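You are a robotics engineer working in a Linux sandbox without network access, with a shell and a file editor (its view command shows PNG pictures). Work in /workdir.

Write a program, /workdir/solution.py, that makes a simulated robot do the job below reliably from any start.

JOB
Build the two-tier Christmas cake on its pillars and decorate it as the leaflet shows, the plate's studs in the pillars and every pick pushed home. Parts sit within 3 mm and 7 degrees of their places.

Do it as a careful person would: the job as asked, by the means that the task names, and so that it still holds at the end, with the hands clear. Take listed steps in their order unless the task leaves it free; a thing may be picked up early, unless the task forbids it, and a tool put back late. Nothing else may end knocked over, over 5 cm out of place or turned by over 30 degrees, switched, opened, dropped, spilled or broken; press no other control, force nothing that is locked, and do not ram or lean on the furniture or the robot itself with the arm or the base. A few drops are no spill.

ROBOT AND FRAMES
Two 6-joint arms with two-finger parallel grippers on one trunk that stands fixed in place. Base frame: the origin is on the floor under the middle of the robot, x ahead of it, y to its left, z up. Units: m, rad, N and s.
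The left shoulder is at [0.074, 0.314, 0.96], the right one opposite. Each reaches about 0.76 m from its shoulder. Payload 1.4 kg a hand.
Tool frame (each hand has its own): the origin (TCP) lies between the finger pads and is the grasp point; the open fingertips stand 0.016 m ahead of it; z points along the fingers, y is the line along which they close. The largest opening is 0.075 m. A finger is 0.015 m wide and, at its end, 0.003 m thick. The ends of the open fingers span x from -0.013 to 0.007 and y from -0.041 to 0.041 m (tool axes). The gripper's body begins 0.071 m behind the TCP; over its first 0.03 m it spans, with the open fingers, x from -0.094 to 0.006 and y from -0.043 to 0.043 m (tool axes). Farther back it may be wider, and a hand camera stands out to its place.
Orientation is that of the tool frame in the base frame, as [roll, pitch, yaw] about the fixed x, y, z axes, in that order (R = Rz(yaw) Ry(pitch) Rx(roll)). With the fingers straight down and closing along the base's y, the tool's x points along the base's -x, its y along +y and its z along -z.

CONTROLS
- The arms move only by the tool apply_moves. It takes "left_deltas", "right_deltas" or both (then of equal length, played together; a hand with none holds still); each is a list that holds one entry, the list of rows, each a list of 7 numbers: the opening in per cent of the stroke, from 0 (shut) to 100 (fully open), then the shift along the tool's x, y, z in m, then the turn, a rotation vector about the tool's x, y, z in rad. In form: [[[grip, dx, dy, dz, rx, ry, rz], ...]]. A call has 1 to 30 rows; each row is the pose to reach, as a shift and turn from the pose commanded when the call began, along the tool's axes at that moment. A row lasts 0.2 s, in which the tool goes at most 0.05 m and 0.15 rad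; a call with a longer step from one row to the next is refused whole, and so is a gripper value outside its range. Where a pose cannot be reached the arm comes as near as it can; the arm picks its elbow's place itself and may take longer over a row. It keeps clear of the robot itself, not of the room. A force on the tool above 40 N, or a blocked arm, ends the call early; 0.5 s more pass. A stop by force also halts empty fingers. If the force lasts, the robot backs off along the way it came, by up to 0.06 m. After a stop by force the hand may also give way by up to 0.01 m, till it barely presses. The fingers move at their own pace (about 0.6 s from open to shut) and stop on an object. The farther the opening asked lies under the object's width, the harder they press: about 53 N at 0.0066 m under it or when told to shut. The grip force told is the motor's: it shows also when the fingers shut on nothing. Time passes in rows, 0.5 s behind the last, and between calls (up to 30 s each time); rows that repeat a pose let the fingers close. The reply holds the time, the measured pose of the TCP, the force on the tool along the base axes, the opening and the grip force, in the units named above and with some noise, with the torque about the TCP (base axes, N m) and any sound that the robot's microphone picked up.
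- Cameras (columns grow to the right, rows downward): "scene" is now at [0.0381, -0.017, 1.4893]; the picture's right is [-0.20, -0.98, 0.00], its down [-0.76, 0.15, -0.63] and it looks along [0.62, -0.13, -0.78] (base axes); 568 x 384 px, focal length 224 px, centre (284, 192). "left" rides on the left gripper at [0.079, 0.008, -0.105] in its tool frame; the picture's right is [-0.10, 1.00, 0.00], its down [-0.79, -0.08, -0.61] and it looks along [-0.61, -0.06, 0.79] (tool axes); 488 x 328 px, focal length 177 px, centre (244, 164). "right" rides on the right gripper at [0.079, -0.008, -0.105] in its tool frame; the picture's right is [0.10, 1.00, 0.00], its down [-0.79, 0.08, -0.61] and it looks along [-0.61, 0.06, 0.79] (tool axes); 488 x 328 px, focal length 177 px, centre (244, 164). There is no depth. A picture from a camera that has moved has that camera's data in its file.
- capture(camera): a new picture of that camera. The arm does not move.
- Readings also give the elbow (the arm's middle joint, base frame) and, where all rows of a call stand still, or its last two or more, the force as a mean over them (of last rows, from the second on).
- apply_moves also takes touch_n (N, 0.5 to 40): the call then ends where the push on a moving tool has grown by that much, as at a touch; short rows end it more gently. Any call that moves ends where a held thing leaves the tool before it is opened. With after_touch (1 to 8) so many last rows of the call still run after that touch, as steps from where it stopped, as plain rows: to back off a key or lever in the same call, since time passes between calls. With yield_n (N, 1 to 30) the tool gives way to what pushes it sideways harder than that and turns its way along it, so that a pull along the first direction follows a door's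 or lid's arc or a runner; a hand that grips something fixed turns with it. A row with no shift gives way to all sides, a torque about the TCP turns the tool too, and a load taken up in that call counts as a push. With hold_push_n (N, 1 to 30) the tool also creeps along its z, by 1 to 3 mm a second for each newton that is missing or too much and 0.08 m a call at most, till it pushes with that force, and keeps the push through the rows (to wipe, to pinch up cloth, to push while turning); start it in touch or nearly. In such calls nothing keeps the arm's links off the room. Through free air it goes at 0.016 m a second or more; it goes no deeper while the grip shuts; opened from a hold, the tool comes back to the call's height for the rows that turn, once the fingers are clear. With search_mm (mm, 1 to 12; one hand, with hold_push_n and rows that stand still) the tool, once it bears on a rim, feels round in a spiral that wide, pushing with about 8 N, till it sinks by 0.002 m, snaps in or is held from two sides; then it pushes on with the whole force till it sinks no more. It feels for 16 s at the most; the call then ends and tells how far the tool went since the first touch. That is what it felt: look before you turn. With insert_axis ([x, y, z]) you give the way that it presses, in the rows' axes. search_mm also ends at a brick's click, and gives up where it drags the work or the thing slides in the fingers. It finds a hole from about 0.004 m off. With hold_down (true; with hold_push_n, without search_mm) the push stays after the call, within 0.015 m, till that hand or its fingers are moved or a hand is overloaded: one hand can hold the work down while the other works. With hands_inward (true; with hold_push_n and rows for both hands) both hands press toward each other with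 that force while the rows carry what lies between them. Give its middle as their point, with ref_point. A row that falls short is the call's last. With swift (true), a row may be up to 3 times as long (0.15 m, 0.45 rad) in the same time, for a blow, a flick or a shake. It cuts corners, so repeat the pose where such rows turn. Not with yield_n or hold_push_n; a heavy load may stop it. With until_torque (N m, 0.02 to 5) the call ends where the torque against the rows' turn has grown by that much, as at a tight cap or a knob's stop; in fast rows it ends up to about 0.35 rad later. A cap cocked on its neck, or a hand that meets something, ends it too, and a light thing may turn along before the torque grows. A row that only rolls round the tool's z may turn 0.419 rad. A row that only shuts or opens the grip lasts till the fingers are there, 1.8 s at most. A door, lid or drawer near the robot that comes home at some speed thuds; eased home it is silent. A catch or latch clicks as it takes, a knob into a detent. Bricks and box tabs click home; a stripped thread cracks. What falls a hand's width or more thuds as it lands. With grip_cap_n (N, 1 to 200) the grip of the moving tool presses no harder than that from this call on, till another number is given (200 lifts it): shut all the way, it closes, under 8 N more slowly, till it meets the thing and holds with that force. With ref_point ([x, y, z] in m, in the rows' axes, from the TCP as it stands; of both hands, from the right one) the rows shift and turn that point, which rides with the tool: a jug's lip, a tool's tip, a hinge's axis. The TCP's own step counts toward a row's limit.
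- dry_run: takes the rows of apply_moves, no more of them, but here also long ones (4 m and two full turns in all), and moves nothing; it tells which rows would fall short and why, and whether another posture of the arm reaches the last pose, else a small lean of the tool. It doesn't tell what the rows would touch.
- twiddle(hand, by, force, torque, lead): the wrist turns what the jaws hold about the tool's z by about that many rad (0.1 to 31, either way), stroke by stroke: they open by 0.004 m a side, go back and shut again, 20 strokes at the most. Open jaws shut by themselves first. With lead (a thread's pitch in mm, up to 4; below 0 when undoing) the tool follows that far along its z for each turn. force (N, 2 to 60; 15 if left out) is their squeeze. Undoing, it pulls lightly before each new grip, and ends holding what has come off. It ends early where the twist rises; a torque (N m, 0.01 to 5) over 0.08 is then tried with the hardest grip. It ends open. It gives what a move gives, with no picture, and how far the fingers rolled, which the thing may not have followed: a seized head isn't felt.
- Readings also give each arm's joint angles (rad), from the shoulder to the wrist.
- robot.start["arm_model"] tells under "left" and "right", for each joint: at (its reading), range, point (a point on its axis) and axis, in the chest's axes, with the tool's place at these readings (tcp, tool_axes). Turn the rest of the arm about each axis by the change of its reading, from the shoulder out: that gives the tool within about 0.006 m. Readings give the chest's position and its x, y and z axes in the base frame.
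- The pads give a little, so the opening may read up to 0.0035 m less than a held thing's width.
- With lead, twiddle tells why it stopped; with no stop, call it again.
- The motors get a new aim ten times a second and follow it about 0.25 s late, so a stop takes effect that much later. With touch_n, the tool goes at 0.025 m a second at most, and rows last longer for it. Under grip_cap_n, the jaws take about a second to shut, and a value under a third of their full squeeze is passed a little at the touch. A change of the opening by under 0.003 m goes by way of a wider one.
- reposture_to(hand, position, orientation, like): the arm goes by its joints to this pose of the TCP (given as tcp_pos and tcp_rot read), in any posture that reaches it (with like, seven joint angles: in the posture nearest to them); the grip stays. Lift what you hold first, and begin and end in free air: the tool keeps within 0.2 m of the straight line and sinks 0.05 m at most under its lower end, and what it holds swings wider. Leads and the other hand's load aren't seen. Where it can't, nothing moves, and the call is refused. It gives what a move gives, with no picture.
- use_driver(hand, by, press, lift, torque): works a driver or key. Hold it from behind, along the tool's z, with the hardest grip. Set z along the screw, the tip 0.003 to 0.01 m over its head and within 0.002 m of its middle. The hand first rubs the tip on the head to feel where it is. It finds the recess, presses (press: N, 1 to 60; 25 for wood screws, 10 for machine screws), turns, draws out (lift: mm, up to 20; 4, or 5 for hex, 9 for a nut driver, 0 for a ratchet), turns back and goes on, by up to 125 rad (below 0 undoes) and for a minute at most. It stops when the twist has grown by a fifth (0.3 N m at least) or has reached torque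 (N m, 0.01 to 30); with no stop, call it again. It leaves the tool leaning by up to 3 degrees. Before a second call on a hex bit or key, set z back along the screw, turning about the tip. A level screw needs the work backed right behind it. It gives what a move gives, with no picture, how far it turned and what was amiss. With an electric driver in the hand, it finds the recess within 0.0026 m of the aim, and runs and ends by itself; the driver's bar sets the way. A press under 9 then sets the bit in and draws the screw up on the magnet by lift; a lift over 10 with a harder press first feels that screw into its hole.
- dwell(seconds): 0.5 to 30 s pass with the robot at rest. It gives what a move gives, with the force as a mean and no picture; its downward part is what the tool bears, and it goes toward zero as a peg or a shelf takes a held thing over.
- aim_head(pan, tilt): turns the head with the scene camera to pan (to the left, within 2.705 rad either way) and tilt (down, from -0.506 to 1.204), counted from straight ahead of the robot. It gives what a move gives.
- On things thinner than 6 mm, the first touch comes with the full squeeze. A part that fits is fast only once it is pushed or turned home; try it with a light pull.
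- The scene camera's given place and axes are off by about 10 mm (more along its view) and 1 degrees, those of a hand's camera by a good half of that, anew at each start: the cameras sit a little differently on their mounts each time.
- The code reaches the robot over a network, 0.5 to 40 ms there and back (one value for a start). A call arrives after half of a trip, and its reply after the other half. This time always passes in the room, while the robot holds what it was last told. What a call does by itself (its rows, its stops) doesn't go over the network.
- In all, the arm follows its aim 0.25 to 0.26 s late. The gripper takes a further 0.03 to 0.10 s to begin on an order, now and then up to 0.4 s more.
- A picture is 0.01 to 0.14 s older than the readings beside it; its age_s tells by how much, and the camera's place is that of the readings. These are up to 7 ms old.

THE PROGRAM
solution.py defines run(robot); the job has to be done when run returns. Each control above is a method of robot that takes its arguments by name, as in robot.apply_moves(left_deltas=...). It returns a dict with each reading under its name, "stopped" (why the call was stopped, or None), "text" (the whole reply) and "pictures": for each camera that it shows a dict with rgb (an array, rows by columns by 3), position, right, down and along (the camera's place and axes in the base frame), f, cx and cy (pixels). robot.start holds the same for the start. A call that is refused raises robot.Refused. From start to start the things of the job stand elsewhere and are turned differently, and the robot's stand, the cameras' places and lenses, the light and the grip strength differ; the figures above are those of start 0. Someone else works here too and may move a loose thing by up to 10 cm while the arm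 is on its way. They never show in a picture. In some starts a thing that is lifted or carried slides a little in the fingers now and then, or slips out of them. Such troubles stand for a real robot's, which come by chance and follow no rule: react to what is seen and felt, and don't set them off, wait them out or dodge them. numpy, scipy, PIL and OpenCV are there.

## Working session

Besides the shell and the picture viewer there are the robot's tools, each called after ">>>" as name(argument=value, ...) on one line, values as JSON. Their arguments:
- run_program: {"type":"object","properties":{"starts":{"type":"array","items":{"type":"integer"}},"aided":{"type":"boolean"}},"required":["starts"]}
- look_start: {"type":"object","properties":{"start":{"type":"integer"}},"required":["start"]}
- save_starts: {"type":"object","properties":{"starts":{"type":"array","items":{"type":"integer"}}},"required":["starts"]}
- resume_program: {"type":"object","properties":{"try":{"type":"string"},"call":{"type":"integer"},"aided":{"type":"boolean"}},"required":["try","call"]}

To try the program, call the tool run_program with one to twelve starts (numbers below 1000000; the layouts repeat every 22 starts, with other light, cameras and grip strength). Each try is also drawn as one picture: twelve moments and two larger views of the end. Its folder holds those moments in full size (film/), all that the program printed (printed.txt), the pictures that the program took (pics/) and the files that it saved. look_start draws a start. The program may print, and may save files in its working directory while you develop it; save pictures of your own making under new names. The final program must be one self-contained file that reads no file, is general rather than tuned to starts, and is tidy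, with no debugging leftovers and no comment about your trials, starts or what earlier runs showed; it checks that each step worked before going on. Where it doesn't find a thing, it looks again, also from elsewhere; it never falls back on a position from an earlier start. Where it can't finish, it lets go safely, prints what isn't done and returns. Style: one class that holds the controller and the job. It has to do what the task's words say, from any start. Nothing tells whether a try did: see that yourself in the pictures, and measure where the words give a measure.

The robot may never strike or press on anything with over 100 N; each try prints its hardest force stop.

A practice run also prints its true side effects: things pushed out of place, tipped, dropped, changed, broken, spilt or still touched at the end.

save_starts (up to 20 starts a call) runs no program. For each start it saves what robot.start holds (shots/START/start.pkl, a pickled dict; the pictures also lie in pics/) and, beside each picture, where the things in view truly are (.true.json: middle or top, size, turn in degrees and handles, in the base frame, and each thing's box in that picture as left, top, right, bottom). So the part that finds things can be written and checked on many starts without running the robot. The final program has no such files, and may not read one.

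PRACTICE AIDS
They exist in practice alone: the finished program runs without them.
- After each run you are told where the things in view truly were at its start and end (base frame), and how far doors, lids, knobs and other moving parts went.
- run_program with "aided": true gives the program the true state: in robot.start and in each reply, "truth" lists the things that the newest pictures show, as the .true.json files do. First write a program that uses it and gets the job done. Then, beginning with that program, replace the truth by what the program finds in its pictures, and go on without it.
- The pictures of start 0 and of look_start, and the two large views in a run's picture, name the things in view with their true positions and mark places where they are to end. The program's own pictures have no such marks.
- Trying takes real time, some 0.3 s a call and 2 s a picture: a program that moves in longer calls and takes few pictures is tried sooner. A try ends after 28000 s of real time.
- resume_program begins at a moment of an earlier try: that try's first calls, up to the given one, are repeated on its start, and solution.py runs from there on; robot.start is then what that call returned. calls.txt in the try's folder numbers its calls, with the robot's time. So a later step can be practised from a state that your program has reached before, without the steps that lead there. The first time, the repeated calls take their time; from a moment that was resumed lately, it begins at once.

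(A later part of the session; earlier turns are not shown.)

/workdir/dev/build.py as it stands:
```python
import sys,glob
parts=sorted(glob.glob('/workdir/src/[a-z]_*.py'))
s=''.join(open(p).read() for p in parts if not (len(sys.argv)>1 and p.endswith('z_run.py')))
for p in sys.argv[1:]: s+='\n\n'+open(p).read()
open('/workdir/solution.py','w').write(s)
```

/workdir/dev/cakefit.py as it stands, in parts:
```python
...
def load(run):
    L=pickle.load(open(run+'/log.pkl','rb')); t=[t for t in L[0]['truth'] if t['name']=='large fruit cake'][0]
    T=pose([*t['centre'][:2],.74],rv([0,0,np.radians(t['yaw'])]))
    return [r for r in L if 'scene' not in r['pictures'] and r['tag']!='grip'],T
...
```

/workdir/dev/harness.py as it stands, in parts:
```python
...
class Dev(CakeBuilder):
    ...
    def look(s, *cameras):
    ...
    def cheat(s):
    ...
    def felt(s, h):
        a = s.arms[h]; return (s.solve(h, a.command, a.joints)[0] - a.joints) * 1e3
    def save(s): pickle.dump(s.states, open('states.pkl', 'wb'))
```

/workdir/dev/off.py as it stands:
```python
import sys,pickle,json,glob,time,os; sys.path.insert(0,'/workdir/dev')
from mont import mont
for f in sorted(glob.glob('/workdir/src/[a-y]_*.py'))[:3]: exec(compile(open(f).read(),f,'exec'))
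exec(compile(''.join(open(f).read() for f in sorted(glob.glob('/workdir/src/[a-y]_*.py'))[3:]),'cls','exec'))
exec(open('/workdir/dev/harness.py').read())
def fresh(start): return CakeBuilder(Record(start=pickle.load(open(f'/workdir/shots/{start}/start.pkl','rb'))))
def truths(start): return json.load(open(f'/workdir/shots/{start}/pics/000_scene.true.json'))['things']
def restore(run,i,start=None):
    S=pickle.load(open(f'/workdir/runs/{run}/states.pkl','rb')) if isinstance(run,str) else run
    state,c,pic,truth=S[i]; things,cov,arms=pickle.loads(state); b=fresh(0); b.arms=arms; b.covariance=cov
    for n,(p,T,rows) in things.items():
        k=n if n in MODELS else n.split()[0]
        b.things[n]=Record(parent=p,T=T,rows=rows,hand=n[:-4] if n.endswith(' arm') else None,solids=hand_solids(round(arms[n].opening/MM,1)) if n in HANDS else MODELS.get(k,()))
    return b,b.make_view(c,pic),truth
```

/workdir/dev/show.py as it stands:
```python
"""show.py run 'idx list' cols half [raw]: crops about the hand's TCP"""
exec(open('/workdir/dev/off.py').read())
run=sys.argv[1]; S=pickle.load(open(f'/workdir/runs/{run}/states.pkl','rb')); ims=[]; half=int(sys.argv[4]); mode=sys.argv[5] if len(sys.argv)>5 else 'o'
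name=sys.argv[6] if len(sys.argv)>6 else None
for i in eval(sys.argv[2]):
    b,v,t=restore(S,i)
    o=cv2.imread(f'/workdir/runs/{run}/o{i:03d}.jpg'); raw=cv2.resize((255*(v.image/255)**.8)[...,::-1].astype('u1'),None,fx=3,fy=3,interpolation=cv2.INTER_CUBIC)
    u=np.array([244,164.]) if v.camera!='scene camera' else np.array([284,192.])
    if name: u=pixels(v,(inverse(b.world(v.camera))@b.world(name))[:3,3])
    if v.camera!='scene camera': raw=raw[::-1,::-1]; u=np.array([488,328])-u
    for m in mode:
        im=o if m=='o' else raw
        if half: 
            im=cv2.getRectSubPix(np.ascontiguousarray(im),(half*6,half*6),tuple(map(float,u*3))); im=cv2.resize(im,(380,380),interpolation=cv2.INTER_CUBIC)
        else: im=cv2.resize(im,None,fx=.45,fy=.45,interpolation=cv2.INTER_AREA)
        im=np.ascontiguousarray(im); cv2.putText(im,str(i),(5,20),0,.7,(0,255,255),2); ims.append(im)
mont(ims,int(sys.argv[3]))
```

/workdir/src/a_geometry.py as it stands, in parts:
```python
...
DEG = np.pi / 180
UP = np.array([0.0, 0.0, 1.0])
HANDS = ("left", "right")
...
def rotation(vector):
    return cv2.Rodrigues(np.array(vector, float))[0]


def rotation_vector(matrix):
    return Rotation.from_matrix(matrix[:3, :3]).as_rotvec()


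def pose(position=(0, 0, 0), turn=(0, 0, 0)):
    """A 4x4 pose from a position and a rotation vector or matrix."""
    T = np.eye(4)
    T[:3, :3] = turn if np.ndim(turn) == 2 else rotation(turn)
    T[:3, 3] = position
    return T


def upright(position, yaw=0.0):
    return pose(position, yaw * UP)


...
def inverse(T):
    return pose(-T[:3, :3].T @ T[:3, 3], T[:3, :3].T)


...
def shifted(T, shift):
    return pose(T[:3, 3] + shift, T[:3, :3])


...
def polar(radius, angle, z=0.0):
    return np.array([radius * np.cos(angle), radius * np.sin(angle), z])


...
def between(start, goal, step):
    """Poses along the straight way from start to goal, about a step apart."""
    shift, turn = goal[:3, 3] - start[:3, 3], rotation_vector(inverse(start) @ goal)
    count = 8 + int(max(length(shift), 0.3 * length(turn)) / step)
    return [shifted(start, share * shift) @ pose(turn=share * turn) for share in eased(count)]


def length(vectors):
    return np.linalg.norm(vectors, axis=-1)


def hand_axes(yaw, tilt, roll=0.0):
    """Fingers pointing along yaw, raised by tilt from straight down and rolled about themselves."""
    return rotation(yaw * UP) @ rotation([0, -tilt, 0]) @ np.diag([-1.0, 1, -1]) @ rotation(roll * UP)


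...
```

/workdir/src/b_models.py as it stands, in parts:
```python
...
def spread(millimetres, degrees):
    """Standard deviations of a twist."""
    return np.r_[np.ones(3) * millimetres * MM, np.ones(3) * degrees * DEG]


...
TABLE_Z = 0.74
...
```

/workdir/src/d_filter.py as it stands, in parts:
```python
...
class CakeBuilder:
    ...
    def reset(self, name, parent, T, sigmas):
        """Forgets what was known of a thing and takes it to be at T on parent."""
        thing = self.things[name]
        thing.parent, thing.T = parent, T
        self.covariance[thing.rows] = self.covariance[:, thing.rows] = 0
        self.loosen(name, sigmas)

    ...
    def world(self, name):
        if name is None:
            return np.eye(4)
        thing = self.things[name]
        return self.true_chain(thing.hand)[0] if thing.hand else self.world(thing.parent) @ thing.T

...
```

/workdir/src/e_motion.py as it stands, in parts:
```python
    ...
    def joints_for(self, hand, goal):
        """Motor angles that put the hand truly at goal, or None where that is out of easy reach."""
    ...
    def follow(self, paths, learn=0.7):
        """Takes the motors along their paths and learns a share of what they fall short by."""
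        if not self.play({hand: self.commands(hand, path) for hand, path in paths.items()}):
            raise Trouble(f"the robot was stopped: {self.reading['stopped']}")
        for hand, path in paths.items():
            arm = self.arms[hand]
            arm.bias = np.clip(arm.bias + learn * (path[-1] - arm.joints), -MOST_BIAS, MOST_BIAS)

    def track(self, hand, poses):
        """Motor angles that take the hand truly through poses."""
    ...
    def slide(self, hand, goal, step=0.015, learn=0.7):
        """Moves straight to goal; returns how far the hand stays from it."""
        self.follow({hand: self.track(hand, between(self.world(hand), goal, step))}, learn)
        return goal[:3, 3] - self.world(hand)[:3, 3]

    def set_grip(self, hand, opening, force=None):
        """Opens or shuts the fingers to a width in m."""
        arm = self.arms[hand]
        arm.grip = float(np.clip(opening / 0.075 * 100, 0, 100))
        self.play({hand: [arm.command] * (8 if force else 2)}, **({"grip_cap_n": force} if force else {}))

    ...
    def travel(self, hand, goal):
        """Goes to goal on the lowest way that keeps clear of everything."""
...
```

```bash
cd /workdir && cut -c1-210 runs/017_start5/printed.txt | head -42
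```

```text
true [0.627, -0.3, 0.77] tilt 0 yaw -74.0 | est 0.6272 -0.2999 0.7704 lean 0.0 yaw -74 [-5.3, 0.0, 0.7] [1.2 9.7 -9.2 1.9 5.9 -6.5]
lag [-2.1 -0.6 1.8] [2.8, 0.5, -1.1] [1.9 -4.9 3.1 29.9 0.5 1.1]
[618.2 -296.9 740.0] true [0.621, -0.298, 0.769] tilt 1 yaw -74.0 | est 0.6207 -0.2973 0.7708 lean 0.4 yaw 2  right:84/0.92/0.4 smallcake:172/0.68/1.2
lag [-1.8 0.6 -1.3] [2.3, 0.1, 0.3] [2.1 -4.1 6.7 30.3 -3.9 3.6]
[591.7 -288.0 740.0] true [0.598, -0.291, 0.769] tilt 1 yaw -73.0 | est 0.5976 -0.2904 0.7698 lean 0.7 yaw 3  right:77/1.00/0.3 smallcake:177/0.60/1.5
lag [-4.7 0.8 -3.7] [3.2, -0.2, 1.8] [1.9 -2.5 7.1 48.8 -11.1 1.9]
[556.2 -276.0 740.0] true [0.57, -0.281, 0.769] tilt 2 yaw -73.0 | est 0.5704 -0.2804 0.7696 lean 3.3 yaw 2  right:88/1.00/0.4 smallcake:187/0.51/2.5
lag [-5.1 0.0 -5.4] [4.0, -0.2, 3.7] [1.8 4.0 3.0 68.8 -12.7 3.0]
[520.8 -264.0 740.0] true [0.54, -0.269, 0.768] tilt 3 yaw -72.0 | est 0.5427 -0.2696 0.7739 lean 5.4 yaw 5  right:88/1.00/0.2 plate:12/1.00/1.4 smallcake:199/0.46/2.1
lag [-6.7 0.7 -4.9] [3.6, 0.1, 5.0] [4.0 5.8 6.6 91.0 -17.5 1.2]
[485.4 -252.0 740.0] true [0.508, -0.258, 0.767] tilt 4 yaw -72.0 | est 0.5107 -0.2580 0.7762 lean 3.7 yaw 2  right:83/1.00/0.2 plate:38/0.92/2.0 smallcake:217/0.54/1.7
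lag [-2.8 -0.9 -1.6] [3.4, 0.0, 4.5] [1.2 7.5 3.8 103.7 -24.1 -10.7]
[450.0 -240.0 740.0] true [0.462, -0.242, 0.768] tilt 3 yaw -71.0 | est 0.4650 -0.2427 0.7731 lean 3.8 yaw 5  right:81/1.00/0.3 cake:48/0.86/1.5 plate:147/0.90/1.7 smallcake:197/0.46/1.9
left [7.7 -1.9 -6.0] [0.9 1.1 1.1 -0.0 1.8 0.3]
right [7.7 1.9 -6.0] [0.1 0.5 2.6 -0.8 1.7 0.3]
--- [458.8 -240.6 740.1] 0.01 0 true [0.458, -0.24, 0.77] tilt 0 yaw -70.0 | est 0.4618 -0.2441 0.7745 lean 3.0 yaw -0  right:124/0.46/0.5 cake:62/0.87/1.0 plate:199/0.87/1.2 smallcake:148/0.08/1.8!
    left [5.3 0.8 0.6] [-2.3, 3.7, 1.0] [-1.5 3.4 -0.9 -13.8 2.5 -13.4]
    right [2.1 0.1 1.8] [-1.0, -1.1, 1.6] [0.8 -1.0 -3.1 -8.6 8.2 5.5]
--- [458.8 -240.6 740.1] 0.004 0 true [0.458, -0.24, 0.77] tilt 0 yaw -70.0 | est 0.4618 -0.2445 0.7746 lean 2.9 yaw 1  right:124/0.44/0.4 cake:67/0.85/1.7 plate:202/0.88/1.1 smallcake:136/0.07/1.0!
    left [-0.3 0.3 -0.5] [-2.3, 2.7, 1.7] [-0.1 6.4 -7.0 12.7 8.6 2.9]
    right [0.3 -0.1 0.3] [-0.6, -0.6, -1.2] [-0.2 0.4 -5.1 12.3 4.9 4.6]
--- [458.8 -240.6 740.1] 0 2 true [0.459, -0.241, 0.77] tilt 0 yaw -71.0 | est 0.4623 -0.2453 0.7748 lean 2.8 yaw 3  right:94/0.54/0.4 cake:78/0.83/1.9 plate:204/0.87/2.0 smallcake:136/0.04/1.6!
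    left [0.6 1.5 -2.2] [-2.5, 5.9, 2.1] [3.3 6.3 -4.3 -2.2 -10.3 12.8]
    right [-1.1 -1.0 -0.8] [-2.5, -0.2, 1.8] [1.0 -0.5 -5.2 3.9 -14.3 10.7]
--- [458.8 -240.6 740.1] 0 5 true [0.46, -0.241, 0.77] tilt 0 yaw -71.0 | est 0.4643 -0.2459 0.7750 lean 2.0 yaw 4  right:75/0.68/0.8 cake:87/0.91/2.4 plate:201/0.89/1.4 smallcake:132/0.08/1.0!
    left [2.3 6.4 -3.1] [1.8, 3.0, 1.5] [6.2 2.1 0.8 -27.6 -40.2 20.6]
    right [-2.1 -4.9 -1.0] [-2.3, -2.7, -0.5] [3.0 -2.2 -1.7 -20.9 -44.0 11.2]
--- [458.8 -240.6 750.1] 0 5 true [0.457, -0.241, 0.775] tilt 2 yaw -71.0 | est 0.4617 -0.2451 0.7798 lean 3.9 yaw 5  right:80/0.67/0.6 cake:86/0.95/2.2 plate:203/0.87/0.8 smallcake:142/0.24/3.5!
    left [4.9 6.4 2.6] [4.6, -0.5, -2.9] [5.1 -6.6 -13.4 -10.3 -38.3 19.5]
    right [0.0 -5.3 1.1] [0.3, -1.8, -4.1] [2.3 -5.9 -1.2 -43.4 -38.4 9.7]
--- [458.8 -240.6 760.1] 0 5 true [0.457, -0.24, 0.781] tilt 1 yaw -70.0 | est 0.4628 -0.2446 0.7881 lean 2.1 yaw 9  right:83/0.67/0.4 cake:89/0.90/1.8 plate:203/0.92/1.1 smallcake:132/0.11/2.3!
    left [3.8 4.8 0.5] [1.7, 4.0, -3.9] [3.9 -10.2 -4.7 -26.6 -29.3 17.0]
    right [-0.3 -5.0 0.9] [0.2, -2.2, -4.2] [1.9 -9.9 -1.9 -36.4 -30.3 11.9]
--- [458.8 -240.6 800.1] 0 5 true [0.455, -0.24, 0.813] tilt 2 yaw -69.0 | est 0.4621 -0.2433 0.8186 lean 2.8 yaw 9  right:96/0.83/0.4 cake:101/0.82/0.8 plate:212/0.98/1.9 smallcake:149/0.15/1.3!
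    left [5.6 1.6 2.2] [2.6, 0.5, -3.8] [2.7 -5.8 -13.3 -26.2 -26.4 10.0]
    right [-0.3 -4.7 -1.2] [-1.4, -2.0, -3.3] [4.0 -5.2 -4.0 -34.0 -23.4 13.4]
--- [458.8 -240.6 860.1] 0 5 true [0.496, -0.212, 0.77] tilt 0 yaw -71.0 | est 0.4617 -0.2551 0.8872 lean 4.9 yaw 7  right:60/0.75/0.9 cake:160/0.79/2.6 plate:120/0.74/1.8 smallcake:155/0.19/1.1!
    left [4.2 13.1 -4.2] [0.6, -0.8, -1.0] [4.2 -12.9 8.5 1.1 6.7 9.0]
    right [-7.5 -14.4 -8.9] [0.1, 0.5, -0.3] [0.5 -2.3 -4.8 12.3 3.0 3.2]
--- [458.8 -240.6 760.1] 0 5 true [0.497, -0.213, 0.769] tilt 0 yaw -70.0 | est 0.4609 -0.2606 0.8045 lean 6.6 yaw 8  right:35/0.24/0.2! cake:185/0.59/2.0 plate:189/0.86/1.1 smallcake:116/0.07/2.6!
    left [5.6 18.1 -19.9] [0.1, -0.2, 2.1] [-1.5 11.0 -6.9 8.8 5.0 8.9]
    right [-3.3 -11.7 -4.0] [0.0, 0.2, 1.4] [3.3 2.7 -3.9 -1.9 10.8 -1.6]
```

```bash
cd /workdir && cat runs/017_start5/calls.txt | sed -n 28,52p | tr '\n' ';'; python3 dev/show.py 017_start5 '[4,6,17,18,23,24]' 2 0 o
```

```text
28 58.4 s capture;29 65.5 s apply_moves;30 68.6 s apply_moves;31 68.7 s capture;32 72.9 s apply_moves;33 72.9 s capture;34 73.1 s capture;35 76.1 s apply_moves;36 76.1 s capture;37 76.3 s capture;38 79.3 s apply_moves;39 79.3 s capture;40 79.5 s capture;41 82.5 s apply_moves;42 82.5 s capture;43 82.7 s capture;44 85.8 s apply_moves;45 85.9 s capture;46 86.1 s capture;47 89.2 s apply_moves;48 89.3 s capture;49 89.5 s capture;50 93.5 s apply_moves;51 93.5 s capture;52 93.7 s capture;
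```

View /tmp/z.png

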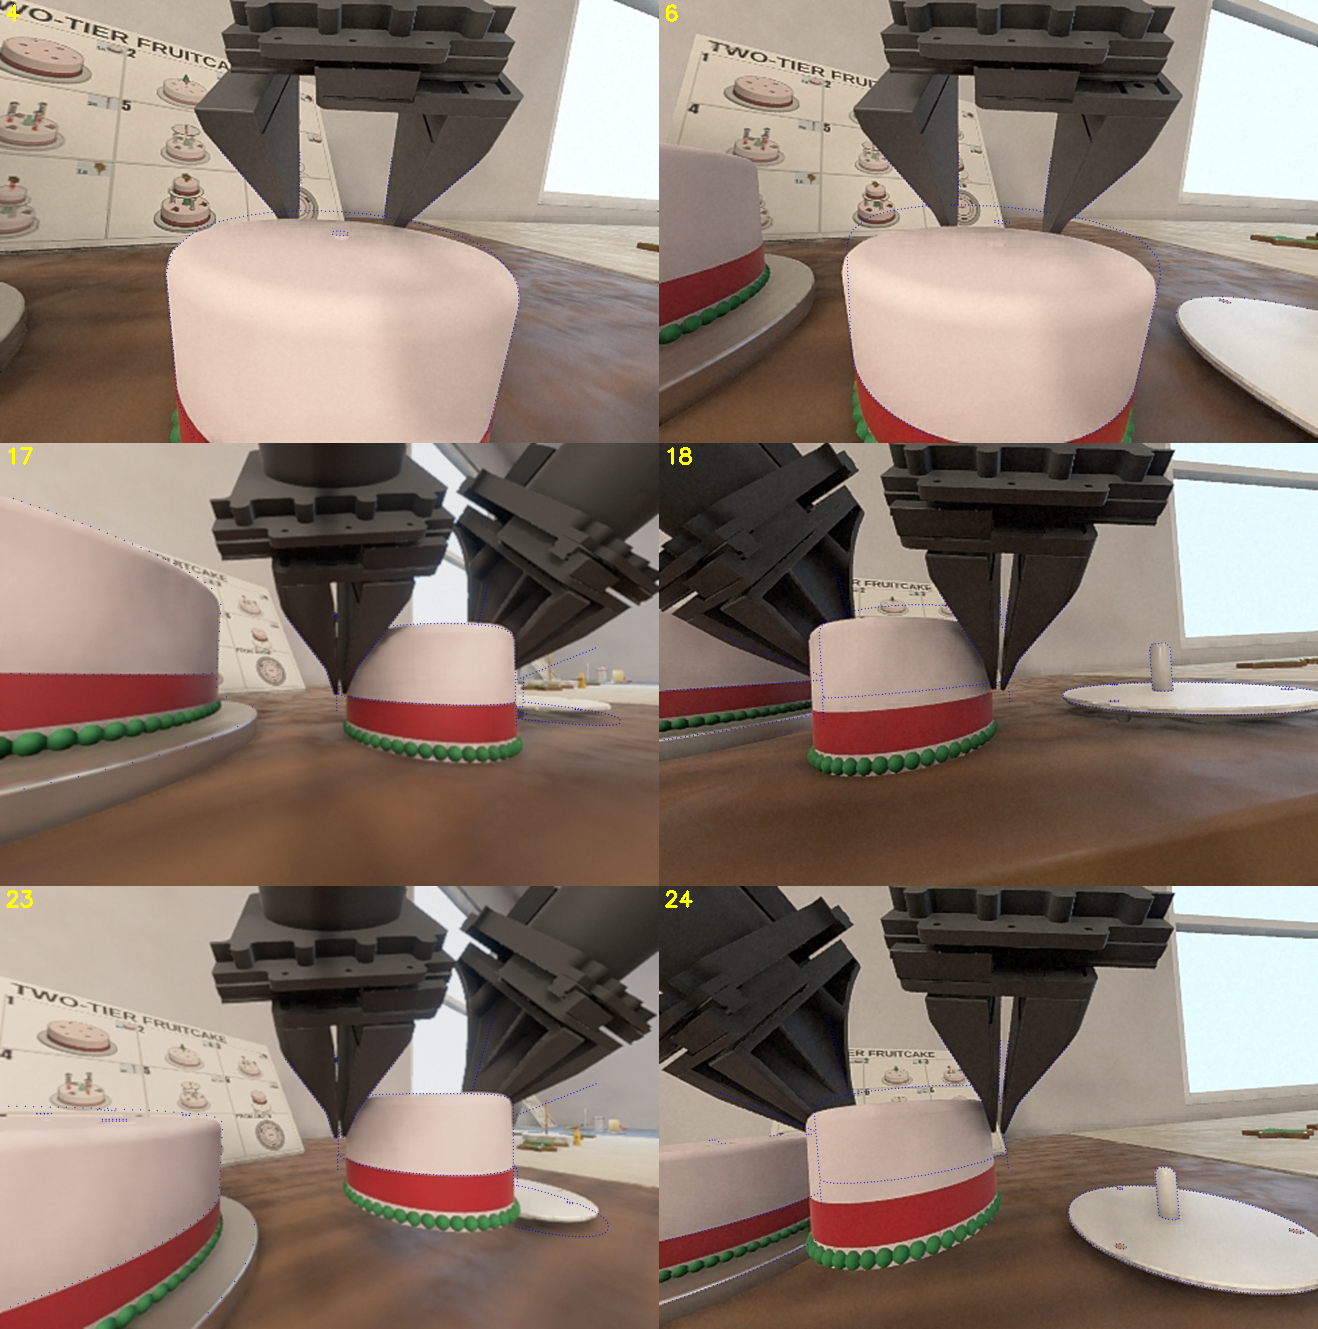

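```bash
cd /workdir && cat > /tmp/t2.py <<'E'
def run(robot):
    b = Dev(robot); b.verbose = False
    n = 'small cake'
    def tru():
        for c in ('right', 'left', 'scene'):
            b.robot.capture(camera=c); t = [t for t in b.robot.truth if t['name'] == 'small fruit cake']
            if t: return np.array(t[0]['centre']), t[0]['tilt']
    def sync():
        b.reset(n, None, pose([*tru()[0][:2], TABLE_Z]), spread((1, 1, .3), (.2, .2, .1)))
    try:
        b.cheat()
        goal = np.array([.42, -.2, TABLE_Z])
        c = b.world(n)[:3, 3]; d = c - goal; yaw = np.arctan2(d[1], d[0])
        def hook(c, out, up, tilt):
            axes = hand_axes(yaw, tilt * DEG)
            return pose(c + polar(.0415 + out, yaw, .059 + up) - axes @ [.007, 0, -.012], axes)
        b.set_grip('right', .05)
        b.travel('right', hook(c, .008, .04, 42)); b.look('right')
        c = b.world(n)[:3, 3]
        b.slide('right', hook(c, .008, 0, 42)); b.look('right')
        for share, tilt in ((.3, 33), (.6, 20), (1, 10)):
            p = c + share * (goal - c); b.arms['right'].push = polar(-2, yaw)
            print('lag', b.slide('right', hook(p, 0, 0, tilt), .015) * 1e3, b.reading['right_force'], b.felt('right'), p * 1e3, tru()[0] * 1e3, tru()[1])
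        b.arms['right'].push = np.zeros(3); b.arms['right'].bias[3] = 0
        b.slide('right', hook(goal, .012, 0, 10)); b.slide('right', hook(goal, .012, .05, 10))
        sync(); b.look('right')
        def both(C, gap, force, weight=0, learn=.7):
            tr = {}
            for h, side in zip(HANDS, (1, -1)):
                b.arms[h].push = C[:3, :3] @ [0, -side * force, weight / 2]
                tr[h] = (b.world(h), C @ shifted(grasp[h], [0, side * gap, 0]))
            steps = {h: max(length((A - B)[:3, 3]), .3 * length(rotation_vector(inverse(A) @ B))) + 1e-6 for h, (A, B) in tr.items()}
            count = int(max(steps.values()) / .015) + .5
            b.follow({h: b.track(h, between(*tr[h], steps[h] / count)) for h in HANDS}, learn * np.array([1, 1, 1, force == 0, force == 0, force == 0]))
            t = tru(); print('---', b.reading['time'], C[:3, 3] * 1e3, gap, force, t[0] * 1e3, t[1])
            for h in HANDS: print('   ', h, (tr[h][1] - b.world(h))[:3, 3] * 1e3, b.reading[h + '_force'], b.felt(h))
        for mode in ('back', 'cradle'):
            for h in HANDS: b.set_grip(h, 0.002 if mode == 'back' else .066)
            C = upright(b.world(n)[:3, 3], -22 * DEG); grasp = {}
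            for h, side in zip(HANDS, (1, -1)):
                if mode == 'back':
                    axes = rotation([0, -52 * DEG, 0]) @ hand_axes(0, 0) @ rotation([side * 11 * DEG, 0, 0])
                    if axes[1, 2] * side > 0: axes = rotation([0, -52 * DEG, 0]) @ hand_axes(0, 0) @ rotation([-side * 11 * DEG, 0, 0])
                    grasp[h] = pose([0, side * .045, .034] - axes @ [0, -side * .0062, 0], axes)
                else:
                    axes = hand_axes(-side * 65 * DEG, 55 * DEG)
                    grasp[h] = pose(polar(-.036, -side * 65 * DEG, .036) - axes @ [-.004, 0, .016], axes)
                print(h, axes[:, 2] * 10, b.joints_for(h, C @ grasp[h]))
            for h, side in (('right', -1), ('left', 1)):
                b.travel(h, C @ shifted(grasp[h], [0, side * .02, .08])); b.look(h)
            C = upright(b.world(n)[:3, 3], -22 * DEG)
            both(C, .018, 0); both(C, .01, 0); both(C, 0, 6, learn=0)
            both(shifted(C, .025 * UP), 0, 6, 3)
            for i in range(4):
                r = robot.dwell(seconds=2); t = tru(); print('dwell', r['time'], t[0] * 1e3, t[1], r['left_force'], r['right_force'])
            b.robot.capture(camera='left')
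            both(shifted(C, .012 * UP), 0, 6, 0, 0); both(shifted(C, .012 * UP), .02, 0, 0, 0); both(shifted(C, .09 * UP), .03, 0); sync()
    finally:
        b.save()
E
python3 dev/build.py dev/harness.py /tmp/t2.py
```

```text
(no output)
```

>>> run_program(starts=[5], aided=true)

```text
start 5: the program crashed; ended at 46 s after 26 calls; force stops 0; side effects: none; picture: runs/018_start5/film.png
truly, at the start (base frame, m): large fruit cake middle [0.564, -0.054, 0.783], turned -108.0 degrees; cake pillar middle [0.577, 0.324, 0.817], turned -85.0 degrees; holly pick middle [0.431, 0.306, 0.773], turned -85.0 degrees; cake pillar middle [0.582, 0.264, 0.817], turned -85.0 degrees; holly pick middle [0.435, 0.248, 0.773], turned -45.0 degrees; cake pillar middle [0.587, 0.204, 0.817], turned -85.0 degrees; holly pick middle [0.438, 0.189, 0.773], turned -5.0 degrees; sugar fir tree middle [0.498, 0.287, 0.792], turned -85.0 degrees; separator plate middle [0.463, -0.41, 0.763], turned -98.0 degrees; small fruit cake middle [0.627, -0.3, 0.77], turned -74.0 degrees; snowflake topper middle [0.504, 0.217, 0.789], turned -85.0 degrees; pillar block middle [0.512, 0.258, 0.758], turned -85.0 degrees
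truly, at the end (base frame, m): large fruit cake middle [0.564, -0.054, 0.783], turned -108.0 degrees; cake pillar middle [0.577, 0.324, 0.817], turned -85.0 degrees; holly pick middle [0.431, 0.306, 0.773], turned -85.0 degrees; cake pillar middle [0.582, 0.264, 0.817], turned -85.0 degrees; holly pick middle [0.435, 0.248, 0.773], turned -45.0 degrees; cake pillar middle [0.587, 0.204, 0.817], turned -85.0 degrees; holly pick middle [0.438, 0.189, 0.773], turned -5.0 degrees; sugar fir tree middle [0.498, 0.287, 0.792], turned -85.0 degrees; separator plate middle [0.463, -0.41, 0.763], turned -98.0 degrees; small fruit cake middle [0.625, -0.385, 0.77], turned -54.0 degrees; snowflake topper middle [0.504, 0.217, 0.789], turned -85.0 degrees; two-tier fruitcake leaflet middle [0.872, -0.15, 0.873], turned -76.0 degrees; pillar block middle [0.512, 0.258, 0.758], turned -85.0 degrees
lag [16.3 -2.2 12.0] [1.6, 0.6, -2.0] [0.5 -10.1 8.7 -0.9 -8.6 3.9] [564.9 -270.0 740.0] [625.0 -385.0 770.0] 0
lag [4.7 -0.7 1.7] [3.0, 0.4, -0.6] [2.4 -8.0 8.4 1.3 -3.6 5.0] [502.8 -240.0 740.0] [625.0 -385.0 770.0] 0
lag [1.0 0.3 0.8] [2.2, 0.6, -1.0] [3.4 -8.4 6.3 5.6 -5.2 9.1] [420.0 -200.0 740.0] [625.0 -385.0 770.0] 0
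left [7.7 -1.9 -6.0] None
right [7.7 1.9 -6.0] [-0.3 0.9 1.7 -0.3 1.5 0.1]
Traceback (most recent call last):
  File "solution.py", line 1044, in run
    b.travel(h, C @ shifted(grasp[h], [0, side * .02, .08])); b.look(h)
    ~~~~~~~~^^^^^^^^^^^^^^^^^^^^^^^^^^^^^^^^^^^^^^^^^^^^^^^^
  File "solution.py", line 772, in travel
    raise Trouble(f"the {hand} hand cannot reach that far")
<run_path>.Trouble: the left hand cannot reach that far
```

```bash
cd /workdir && cut -c1-210 runs/018_start5/printed.txt | head -32
```

```text
lag [16.3 -2.2 12.0] [1.6, 0.6, -2.0] [0.5 -10.1 8.7 -0.9 -8.6 3.9] [564.9 -270.0 740.0] [625.0 -385.0 770.0] 0
lag [4.7 -0.7 1.7] [3.0, 0.4, -0.6] [2.4 -8.0 8.4 1.3 -3.6 5.0] [502.8 -240.0 740.0] [625.0 -385.0 770.0] 0
lag [1.0 0.3 0.8] [2.2, 0.6, -1.0] [3.4 -8.4 6.3 5.6 -5.2 9.1] [420.0 -200.0 740.0] [625.0 -385.0 770.0] 0
left [7.7 -1.9 -6.0] None
right [7.7 1.9 -6.0] [-0.3 0.9 1.7 -0.3 1.5 0.1]
Traceback (most recent call last):
  File "solution.py", line 1044, in run
    b.travel(h, C @ shifted(grasp[h], [0, side * .02, .08])); b.look(h)
    ~~~~~~~~^^^^^^^^^^^^^^^^^^^^^^^^^^^^^^^^^^^^^^^^^^^^^^^^
  File "solution.py", line 772, in travel
    raise Trouble(f"the {hand} hand cannot reach that far")
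<run_path>.Trouble: the left hand cannot reach that far
```

```bash
cd /workdir && cat runs/018_start5/calls.txt | sed -n 1,14p | tr '\n' ';'; cat runs/017_start5/calls.txt | sed -n 1,12p | tr '\n' ';'; python3 dev/show.py 018_start5 '[0,1]' 2 0 o;  python3 - <<'E'
import pickle
for s in pickle.load(open('/workdir/runs/018_start5/states.pkl','rb'))[:3]: print([t['centre'] for t in s[3] if 'small' in t['name']])
import cv2,numpy as np
a=cv2.imread('/tmp/z.png'); f=cv2.imread('/workdir/runs/018_start5/film.png')[:400]
cv2.imwrite('/tmp/z.png',np.vstack([a[:,:1280],f]))
E
```

```text
1 3.6 s apply_moves;2 6.7 s apply_moves;3 6.7 s capture;4 7.9 s apply_moves;5 13.7 s apply_moves;6 13.8 s capture;7 17.1 s apply_moves;8 17.1 s capture;9 21.0 s apply_moves;10 21.0 s capture;11 21.0 s capture;12 24.4 s apply_moves;13 24.4 s capture;14 24.4 s capture;1 3.6 s apply_moves;2 6.7 s apply_moves;3 6.8 s capture;4 7.9 s apply_moves;5 13.7 s apply_moves;6 13.8 s capture;7 17.1 s apply_moves;8 17.1 s capture;9 20.4 s apply_moves;10 20.4 s capture;11 24.1 s apply_moves;12 24.1 s capture;[[0.641, -0.381, 0.77]]
[[0.642, -0.382, 0.769]]
[[0.625, -0.385, 0.77]]
```

View /tmp/z.png

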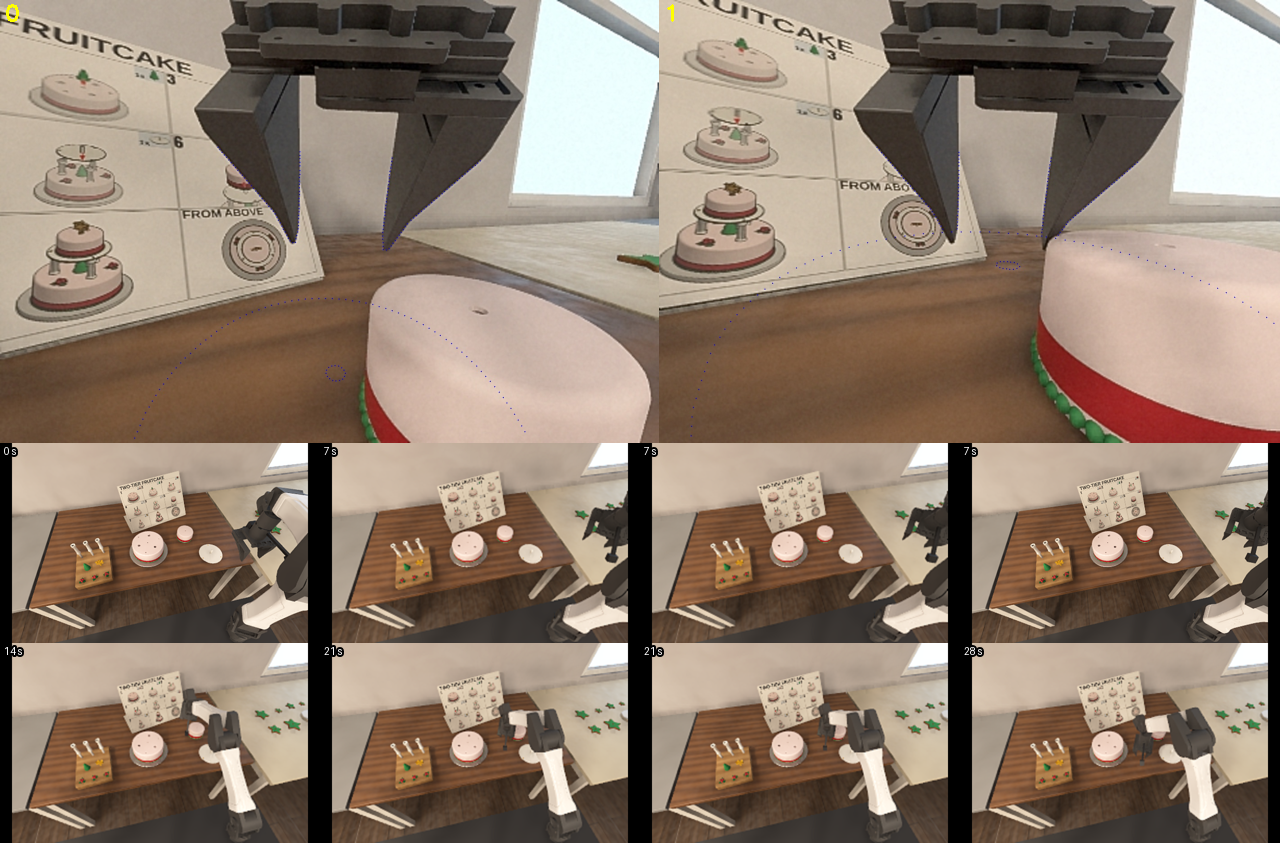

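```bash
cd /workdir && python3 - <<'E'
s=open('/tmp/t2.py').read()
s=s.replace("""        b.travel('right', hook(c, .008, .04, 42)); b.look('right')
""","""        b.travel('right', hook(c, .008, .04, 42)); sync(); b.look('right')
        c = b.world(n)[:3, 3]; d = c - goal; yaw = np.arctan2(d[1], d[0]); b.slide('right', hook(c, .008, .04, 45))
""")
open('/tmp/t2.py','w').write(s)
E
python3 dev/build.py dev/harness.py /tmp/t2.py
```

```text
(no output)
```

>>> run_program(starts=[5], aided=true)

```text
start 5: the program ran to its end; ended at 136 s after 85 calls; force stops 0; side effects: none; picture: runs/019_start5/film.png
truly, at the start (base frame, m): large fruit cake middle [0.564, -0.054, 0.783], turned -108.0 degrees; cake pillar middle [0.577, 0.324, 0.817], turned -85.0 degrees; holly pick middle [0.431, 0.306, 0.773], turned -85.0 degrees; cake pillar middle [0.582, 0.264, 0.817], turned -85.0 degrees; holly pick middle [0.435, 0.248, 0.773], turned -45.0 degrees; cake pillar middle [0.587, 0.204, 0.817], turned -85.0 degrees; holly pick middle [0.438, 0.189, 0.773], turned -5.0 degrees; sugar fir tree middle [0.498, 0.287, 0.792], turned -85.0 degrees; separator plate middle [0.463, -0.41, 0.763], turned -98.0 degrees; small fruit cake middle [0.627, -0.3, 0.77], turned -74.0 degrees; snowflake topper middle [0.504, 0.217, 0.789], turned -85.0 degrees; pillar block middle [0.512, 0.258, 0.758], turned -85.0 degrees
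truly, at the end (base frame, m): large fruit cake middle [0.564, -0.054, 0.783], turned -108.0 degrees; cake pillar middle [0.577, 0.324, 0.817], turned -85.0 degrees; holly pick middle [0.431, 0.306, 0.773], turned -85.0 degrees; cake pillar middle [0.582, 0.264, 0.817], turned -85.0 degrees; holly pick middle [0.435, 0.248, 0.773], turned -45.0 degrees; cake pillar middle [0.587, 0.204, 0.817], turned -85.0 degrees; holly pick middle [0.438, 0.189, 0.773], turned -5.0 degrees; sugar fir tree middle [0.498, 0.287, 0.792], turned -85.0 degrees; separator plate middle [0.463, -0.41, 0.763], turned -98.0 degrees; small fruit cake middle [0.416, -0.213, 0.77], turned -64.0 degrees; snowflake topper middle [0.504, 0.217, 0.789], turned -85.0 degrees; pillar block middle [0.512, 0.258, 0.758], turned -85.0 degrees; two-tier fruitcake leaflet middle [0.872, -0.15, 0.873], turned -76.0 degrees
.0 788.0] 1 [2.1, 4.5, -3.0] [-1.2, -5.1, -4.4]
--- 85.3 [412.9 -201.7 752.2] 0 6 [412.0 -202.0 773.0] 0
    left [5.0 2.4 0.1] [-0.4, 6.4, -0.7] [4.4 1.8 -5.7 -58.8 -52.8 18.1]
    right [1.0 -3.1 -0.2] [-1.9, -3.0, -0.7] [5.3 3.7 -7.9 -67.2 -46.7 22.6]
--- 88.3 [412.9 -201.7 752.2] 0.02 0 [413.0 -203.0 770.0] 0
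    left [-1.0 -2.9 2.1] [1.7, -1.2, -1.1] [-0.1 -5.2 -1.4 -10.0 -2.4 -11.2]
    right [-0.4 -0.1 -1.7] [-0.1, 0.5, -0.5] [-1.3 3.9 0.3 -13.5 -4.9 -10.4]
--- 92.0 [412.9 -201.7 830.2] 0.03 0 [413.0 -203.0 770.0] 0
    left [-1.4 -1.9 1.8] [1.0, -0.7, -1.6] [-2.2 -9.1 8.4 -2.8 -9.0 -15.2]
    right [-0.8 0.5 0.1] [-0.3, 0.3, -1.3] [0.9 -6.8 2.7 7.6 -5.0 -10.4]
left [3.5 -7.4 -5.7] [0.8 0.9 1.5 -0.1 1.0 -0.5]
right [3.5 7.4 -5.7] [-0.0 0.4 2.7 -0.7 1.0 -0.5]
--- 107.2 [414.3 -203.4 739.9] 0.018 0 [413.0 -203.0 770.0] 0
    left [0.2 -0.4 -0.6] [-2.0, 1.7, 1.7] [-1.9 5.1 2.2 -19.5 -8.5 -3.0]
    right [1.7 0.9 -1.8] [-0.5, 0.8, 1.6] [0.2 12.3 2.8 -20.5 -5.5 -7.2]
--- 110.0 [414.3 -203.4 739.9] 0.01 0 [413.0 -203.0 770.0] 0
    left [-0.9 -1.0 -1.0] [-1.9, 2.5, 1.5] [1.7 6.4 0.1 -19.3 7.6 6.7]
    right [0.8 0.5 -0.1] [-0.9, -0.3, 0.8] [4.6 8.1 1.8 -23.9 13.6 13.4]
--- 112.8 [414.3 -203.4 739.9] 0 6 [418.0 -205.0 770.0] 0
    left [1.3 5.5 -2.7] [1.3, 5.4, 1.9] [8.7 1.1 1.0 -35.0 -43.6 9.2]
    right [-2.6 -2.2 -1.7] [-3.5, -4.3, 3.7] [4.1 2.4 -2.7 -28.3 -47.2 8.8]
--- 115.8 [414.3 -203.4 764.9] 0 6 [417.0 -206.0 778.0] 9
    left [2.7 6.3 -0.8] [3.7, 2.4, -3.3] [6.7 -12.8 -0.3 -29.0 -45.6 0.7]
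    right [-5.8 -5.5 -7.5] [-1.9, -3.2, -1.2] [4.1 3.4 -1.4 -11.9 -34.8 1.1]
dwell 118.3 [417.0 -207.0 775.0] 6 [3.8, 1.0, -3.4] [-1.0, -2.0, -1.1]
dwell 120.9 [416.0 -207.0 775.0] 5 [2.5, 1.4, -2.9] [-1.5, -2.8, 0.2]
dwell 123.5 [414.0 -212.0 770.0] 1 [0.6, 0.0, -1.0] [-0.8, -0.6, -0.3]
dwell 126.0 [414.0 -212.0 770.0] 1 [1.8, 0.4, -1.8] [0.6, -0.5, -0.8]
--- 129.1 [414.3 -203.4 751.9] 0 6 [416.0 -213.0 765.0] 0
    left [4.3 14.2 -13.0] [-2.2, 1.6, 0.1] [-0.6 2.4 0.9 10.8 1.0 1.4]
    right [-8.1 -9.9 -12.0] [0.0, 0.0, 3.5] [0.2 4.1 -6.2 39.4 10.4 4.7]
--- 132.2 [414.3 -203.4 751.9] 0.02 0 [416.0 -213.0 770.0] 0
    left [-1.4 -1.1 0.8] [1.8, -2.1, -1.0] [-0.3 -8.7 6.3 8.2 13.9 -9.5]
    right [1.7 0.7 2.3] [-0.8, 1.4, -1.2] [0.8 -3.5 -1.2 14.4 7.1 -12.4]
--- 136.0 [414.3 -203.4 829.9] 0.03 0 [416.0 -213.0 770.0] 0
    left [-1.4 -1.8 2.6] [0.6, -1.1, -1.3] [-2.1 -7.9 0.5 6.9 -6.9 -11.4]
    right [0.8 2.4 3.8] [0.0, -0.6, -2.1] [2.8 -4.6 -0.7 6.1 -7.4 -3.0]
```

```bash
cd /workdir && cut -c1-210 runs/019_start5/printed.txt | head -32
```

```text
lag [-0.2 1.1 1.3] [4.9, -0.7, 1.4] [2.7 -1.6 3.4 46.4 -15.9 6.7] [564.9 -270.0 740.0] [566.0 -274.0 770.0] 1
lag [3.3 -0.4 0.9] [2.5, -1.0, -0.6] [1.1 -4.3 8.9 27.5 -18.5 1.0] [502.8 -240.0 740.0] [498.0 -241.0 770.0] 0
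lag [5.8 0.6 1.3] [1.5, -0.2, 0.1] [2.8 0.3 -5.4 25.3 -13.8 7.4] [420.0 -200.0 740.0] [413.0 -202.0 770.0] 0
left [7.7 -1.9 -6.0] [0.9 0.9 1.6 -0.3 1.8 0.3]
right [7.7 1.9 -6.0] [0.3 0.4 2.7 -0.9 1.9 0.4]
--- 63.4 [412.9 -201.7 740.2] 0.018 0 [412.0 -201.0 770.0] 0
    left [0.8 -1.3 0.4] [-1.9, 1.5, -0.1] [2.3 5.8 -4.4 -13.0 12.0 7.1]
    right [2.7 -0.7 2.0] [-1.5, -1.2, 1.4] [-1.1 1.4 0.3 -12.6 2.3 6.1]
--- 66.2 [412.9 -201.7 740.2] 0.01 0 [412.0 -201.0 770.0] 0
    left [-0.0 0.9 0.3] [-2.1, 2.5, 1.9] [1.0 2.2 0.6 7.1 10.9 7.4]
    right [-0.4 -0.2 0.1] [-1.1, -1.3, 0.8] [-0.1 1.1 0.5 6.9 5.1 4.2]
--- 69.0 [412.9 -201.7 740.2] 0 6 [415.0 -204.0 770.0] 0
    left [3.6 3.5 -2.4] [1.4, 7.1, 0.8] [9.9 5.6 -6.5 -39.1 -56.0 23.1]
    right [-3.5 -1.1 -3.2] [-3.3, -5.9, 1.5] [8.4 3.2 -3.0 -40.8 -64.3 20.9]
--- 72.0 [412.9 -201.7 765.2] 0 6 [414.0 -204.0 789.0] 1
    left [2.8 5.3 -0.8] [3.1, 4.9, -3.4] [9.2 -12.0 -4.3 -47.2 -52.3 14.9]
    right [-2.1 -2.7 -2.0] [-2.6, -4.1, -3.7] [7.0 -8.5 -8.4 -48.6 -55.7 22.2]
dwell 74.5 [414.0 -204.0 787.0] 1 [1.4, 5.1, -2.6] [-1.7, -6.2, -4.9]
dwell 77.1 [414.0 -204.0 787.0] 1 [1.5, 4.4, -3.9] [-1.9, -4.1, -4.9]
dwell 79.7 [414.0 -204.0 787.0] 1 [2.7, 5.5, -2.9] [-1.5, -5.2, -3.8]
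dwell 82.2 [414.0 -204.0 788.0] 1 [2.1, 4.5, -3.0] [-1.2, -5.1, -4.4]
--- 85.3 [412.9 -201.7 752.2] 0 6 [412.0 -202.0 773.0] 0
    left [5.0 2.4 0.1] [-0.4, 6.4, -0.7] [4.4 1.8 -5.7 -58.8 -52.8 18.1]
    right [1.0 -3.1 -0.2] [-1.9, -3.0, -0.7] [5.3 3.7 -7.9 -67.2 -46.7 22.6]
--- 88.3 [412.9 -201.7 752.2] 0.02 0 [413.0 -203.0 770.0] 0
    left [-1.0 -2.9 2.1] [1.7, -1.2, -1.1] [-0.1 -5.2 -1.4 -10.0 -2.4 -11.2]
    right [-0.4 -0.1 -1.7] [-0.1, 0.5, -0.5] [-1.3 3.9 0.3 -13.5 -4.9 -10.4]
--- 92.0 [412.9 -201.7 830.2] 0.03 0 [413.0 -203.0 770.0] 0
    left [-1.4 -1.9 1.8] [1.0, -0.7, -1.6] [-2.2 -9.1 8.4 -2.8 -9.0 -15.2]
    right [-0.8 0.5 0.1] [-0.3, 0.3, -1.3] [0.9 -6.8 2.7 7.6 -5.0 -10.4]
left [3.5 -7.4 -5.7] [0.8 0.9 1.5 -0.1 1.0 -0.5]
right [3.5 7.4 -5.7] [-0.0 0.4 2.7 -0.7 1.0 -0.5]
```

```bash
cd /workdir && python3 - <<'E'
import json,glob,numpy as np
for s in range(20):
    T={}
    for f in glob.glob(f'shots/{s}/pics/*.true.json'):
        for t in json.load(open(f))['things']: T[t['name']]=t
    g=lambda n:(T[n]['centre'][:2] if n in T else None)
    c=g('small fruit cake'); k=g('large fruit cake')
    print(s,'small',c,'r %.3f'%np.hypot(c[0]-.06,c[1]+.3) if c else '','cake',k,'rl %.3f'%np.hypot(k[0]-.06,k[1]-.3) if k else '',T['large fruit cake']['yaw'] if k else '','plate',g('separator plate'),'block',g('pillar block'),'leaf',g('two-tier fruitcake leaflet'),T.get('two-tier fruitcake leaflet',{}).get('size'),T.get('two-tier fruitcake leaflet',{}).get('yaw'))
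E
```

```text
0 small [0.585, -0.183] r 0.538 cake [0.57, 0.027] rl 0.578 -101.0 plate [0.474, -0.34] block [0.463, 0.288] leaf None None None
1 small [0.633, -0.276] r 0.574 cake [0.556, -0.041] rl 0.602 -65.0 plate [0.472, -0.405] block [0.517, 0.257] leaf None None None
2 small [0.717, -0.264] r 0.658 cake [0.598, -0.034] rl 0.633 -73.0 plate [0.466, -0.339] block [0.547, 0.261] leaf None None None
3 small [0.671, -0.292] r 0.611 cake [0.551, -0.042] rl 0.598 -107.0 plate [0.488, -0.303] block [0.512, 0.249] leaf None None None
4 small [0.679, -0.271] r 0.620 cake [0.539, -0.044] rl 0.590 -70.0 plate [0.541, -0.447] block [0.537, 0.243] leaf None None None
5 small [0.627, -0.3] r 0.567 cake [0.564, -0.054] rl 0.616 -108.0 plate [0.463, -0.41] block [0.512, 0.258] leaf None None None
6 small [0.66, -0.263] r 0.601 cake [0.617, -0.05] rl 0.658 -87.0 plate [0.483, -0.381] block None leaf None None None
7 small [0.679, -0.235] r 0.622 cake [0.538, -0.015] rl 0.572 -97.0 plate [0.478, -0.338] block [0.528, 0.252] leaf None None None
8 small [0.632, -0.303] r 0.572 cake [0.568, -0.075] rl 0.631 -85.0 plate [0.47, -0.36] block None leaf None None None
9 small [0.664, -0.27] r 0.605 cake [0.575, -0.053] rl 0.624 -89.0 plate [0.531, -0.439] block None leaf None None None
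10 small [0.64, -0.24] r 0.583 cake [0.577, 0.008] rl 0.594 -103.0 plate [0.477, -0.314] block [0.515, 0.269] leaf None None None
11 small [0.674, -0.285] r 0.614 cake [0.543, -0.044] rl 0.593 -97.0 plate [0.525, -0.454] block [0.54, 0.246] leaf None None None
12 small [0.603, -0.243] r 0.546 cake [0.618, -0.038] rl 0.652 -98.0 plate [0.519, -0.444] block None leaf None None None
13 small [0.661, -0.222] r 0.606 cake [0.627, 0.015] rl 0.635 -112.0 plate [0.476, -0.385] block [0.508, 0.289] leaf None None None
14 small [0.476, -0.247] r 0.419 cake [0.541, -0.016] rl 0.576 -95.0 plate [0.526, -0.436] block [0.54, 0.269] leaf None None None
15 small [0.693, -0.277] r 0.633 cake [0.55, -0.026] rl 0.589 -102.0 plate [0.528, -0.431] block [0.547, 0.231] leaf None None None
16 small [0.698, -0.271] r 0.639 cake [0.541, -0.041] rl 0.590 -78.0 plate [0.473, -0.371] block [0.533, 0.242] leaf None None None
17 small [0.647, -0.292] r 0.587 cake [0.596, -0.071] rl 0.652 -83.0 plate [0.542, -0.444] block None leaf None None None
18 small [0.65, -0.253] r 0.592 cake [0.594, -0.033] rl 0.629 -99.0 plate [0.528, -0.443] block [0.512, 0.251] leaf None None None
19 small [0.698, -0.244] r 0.640 cake [0.555, -0.025] rl 0.592 -102.0 plate [0.521, -0.29] block None leaf None None None
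```

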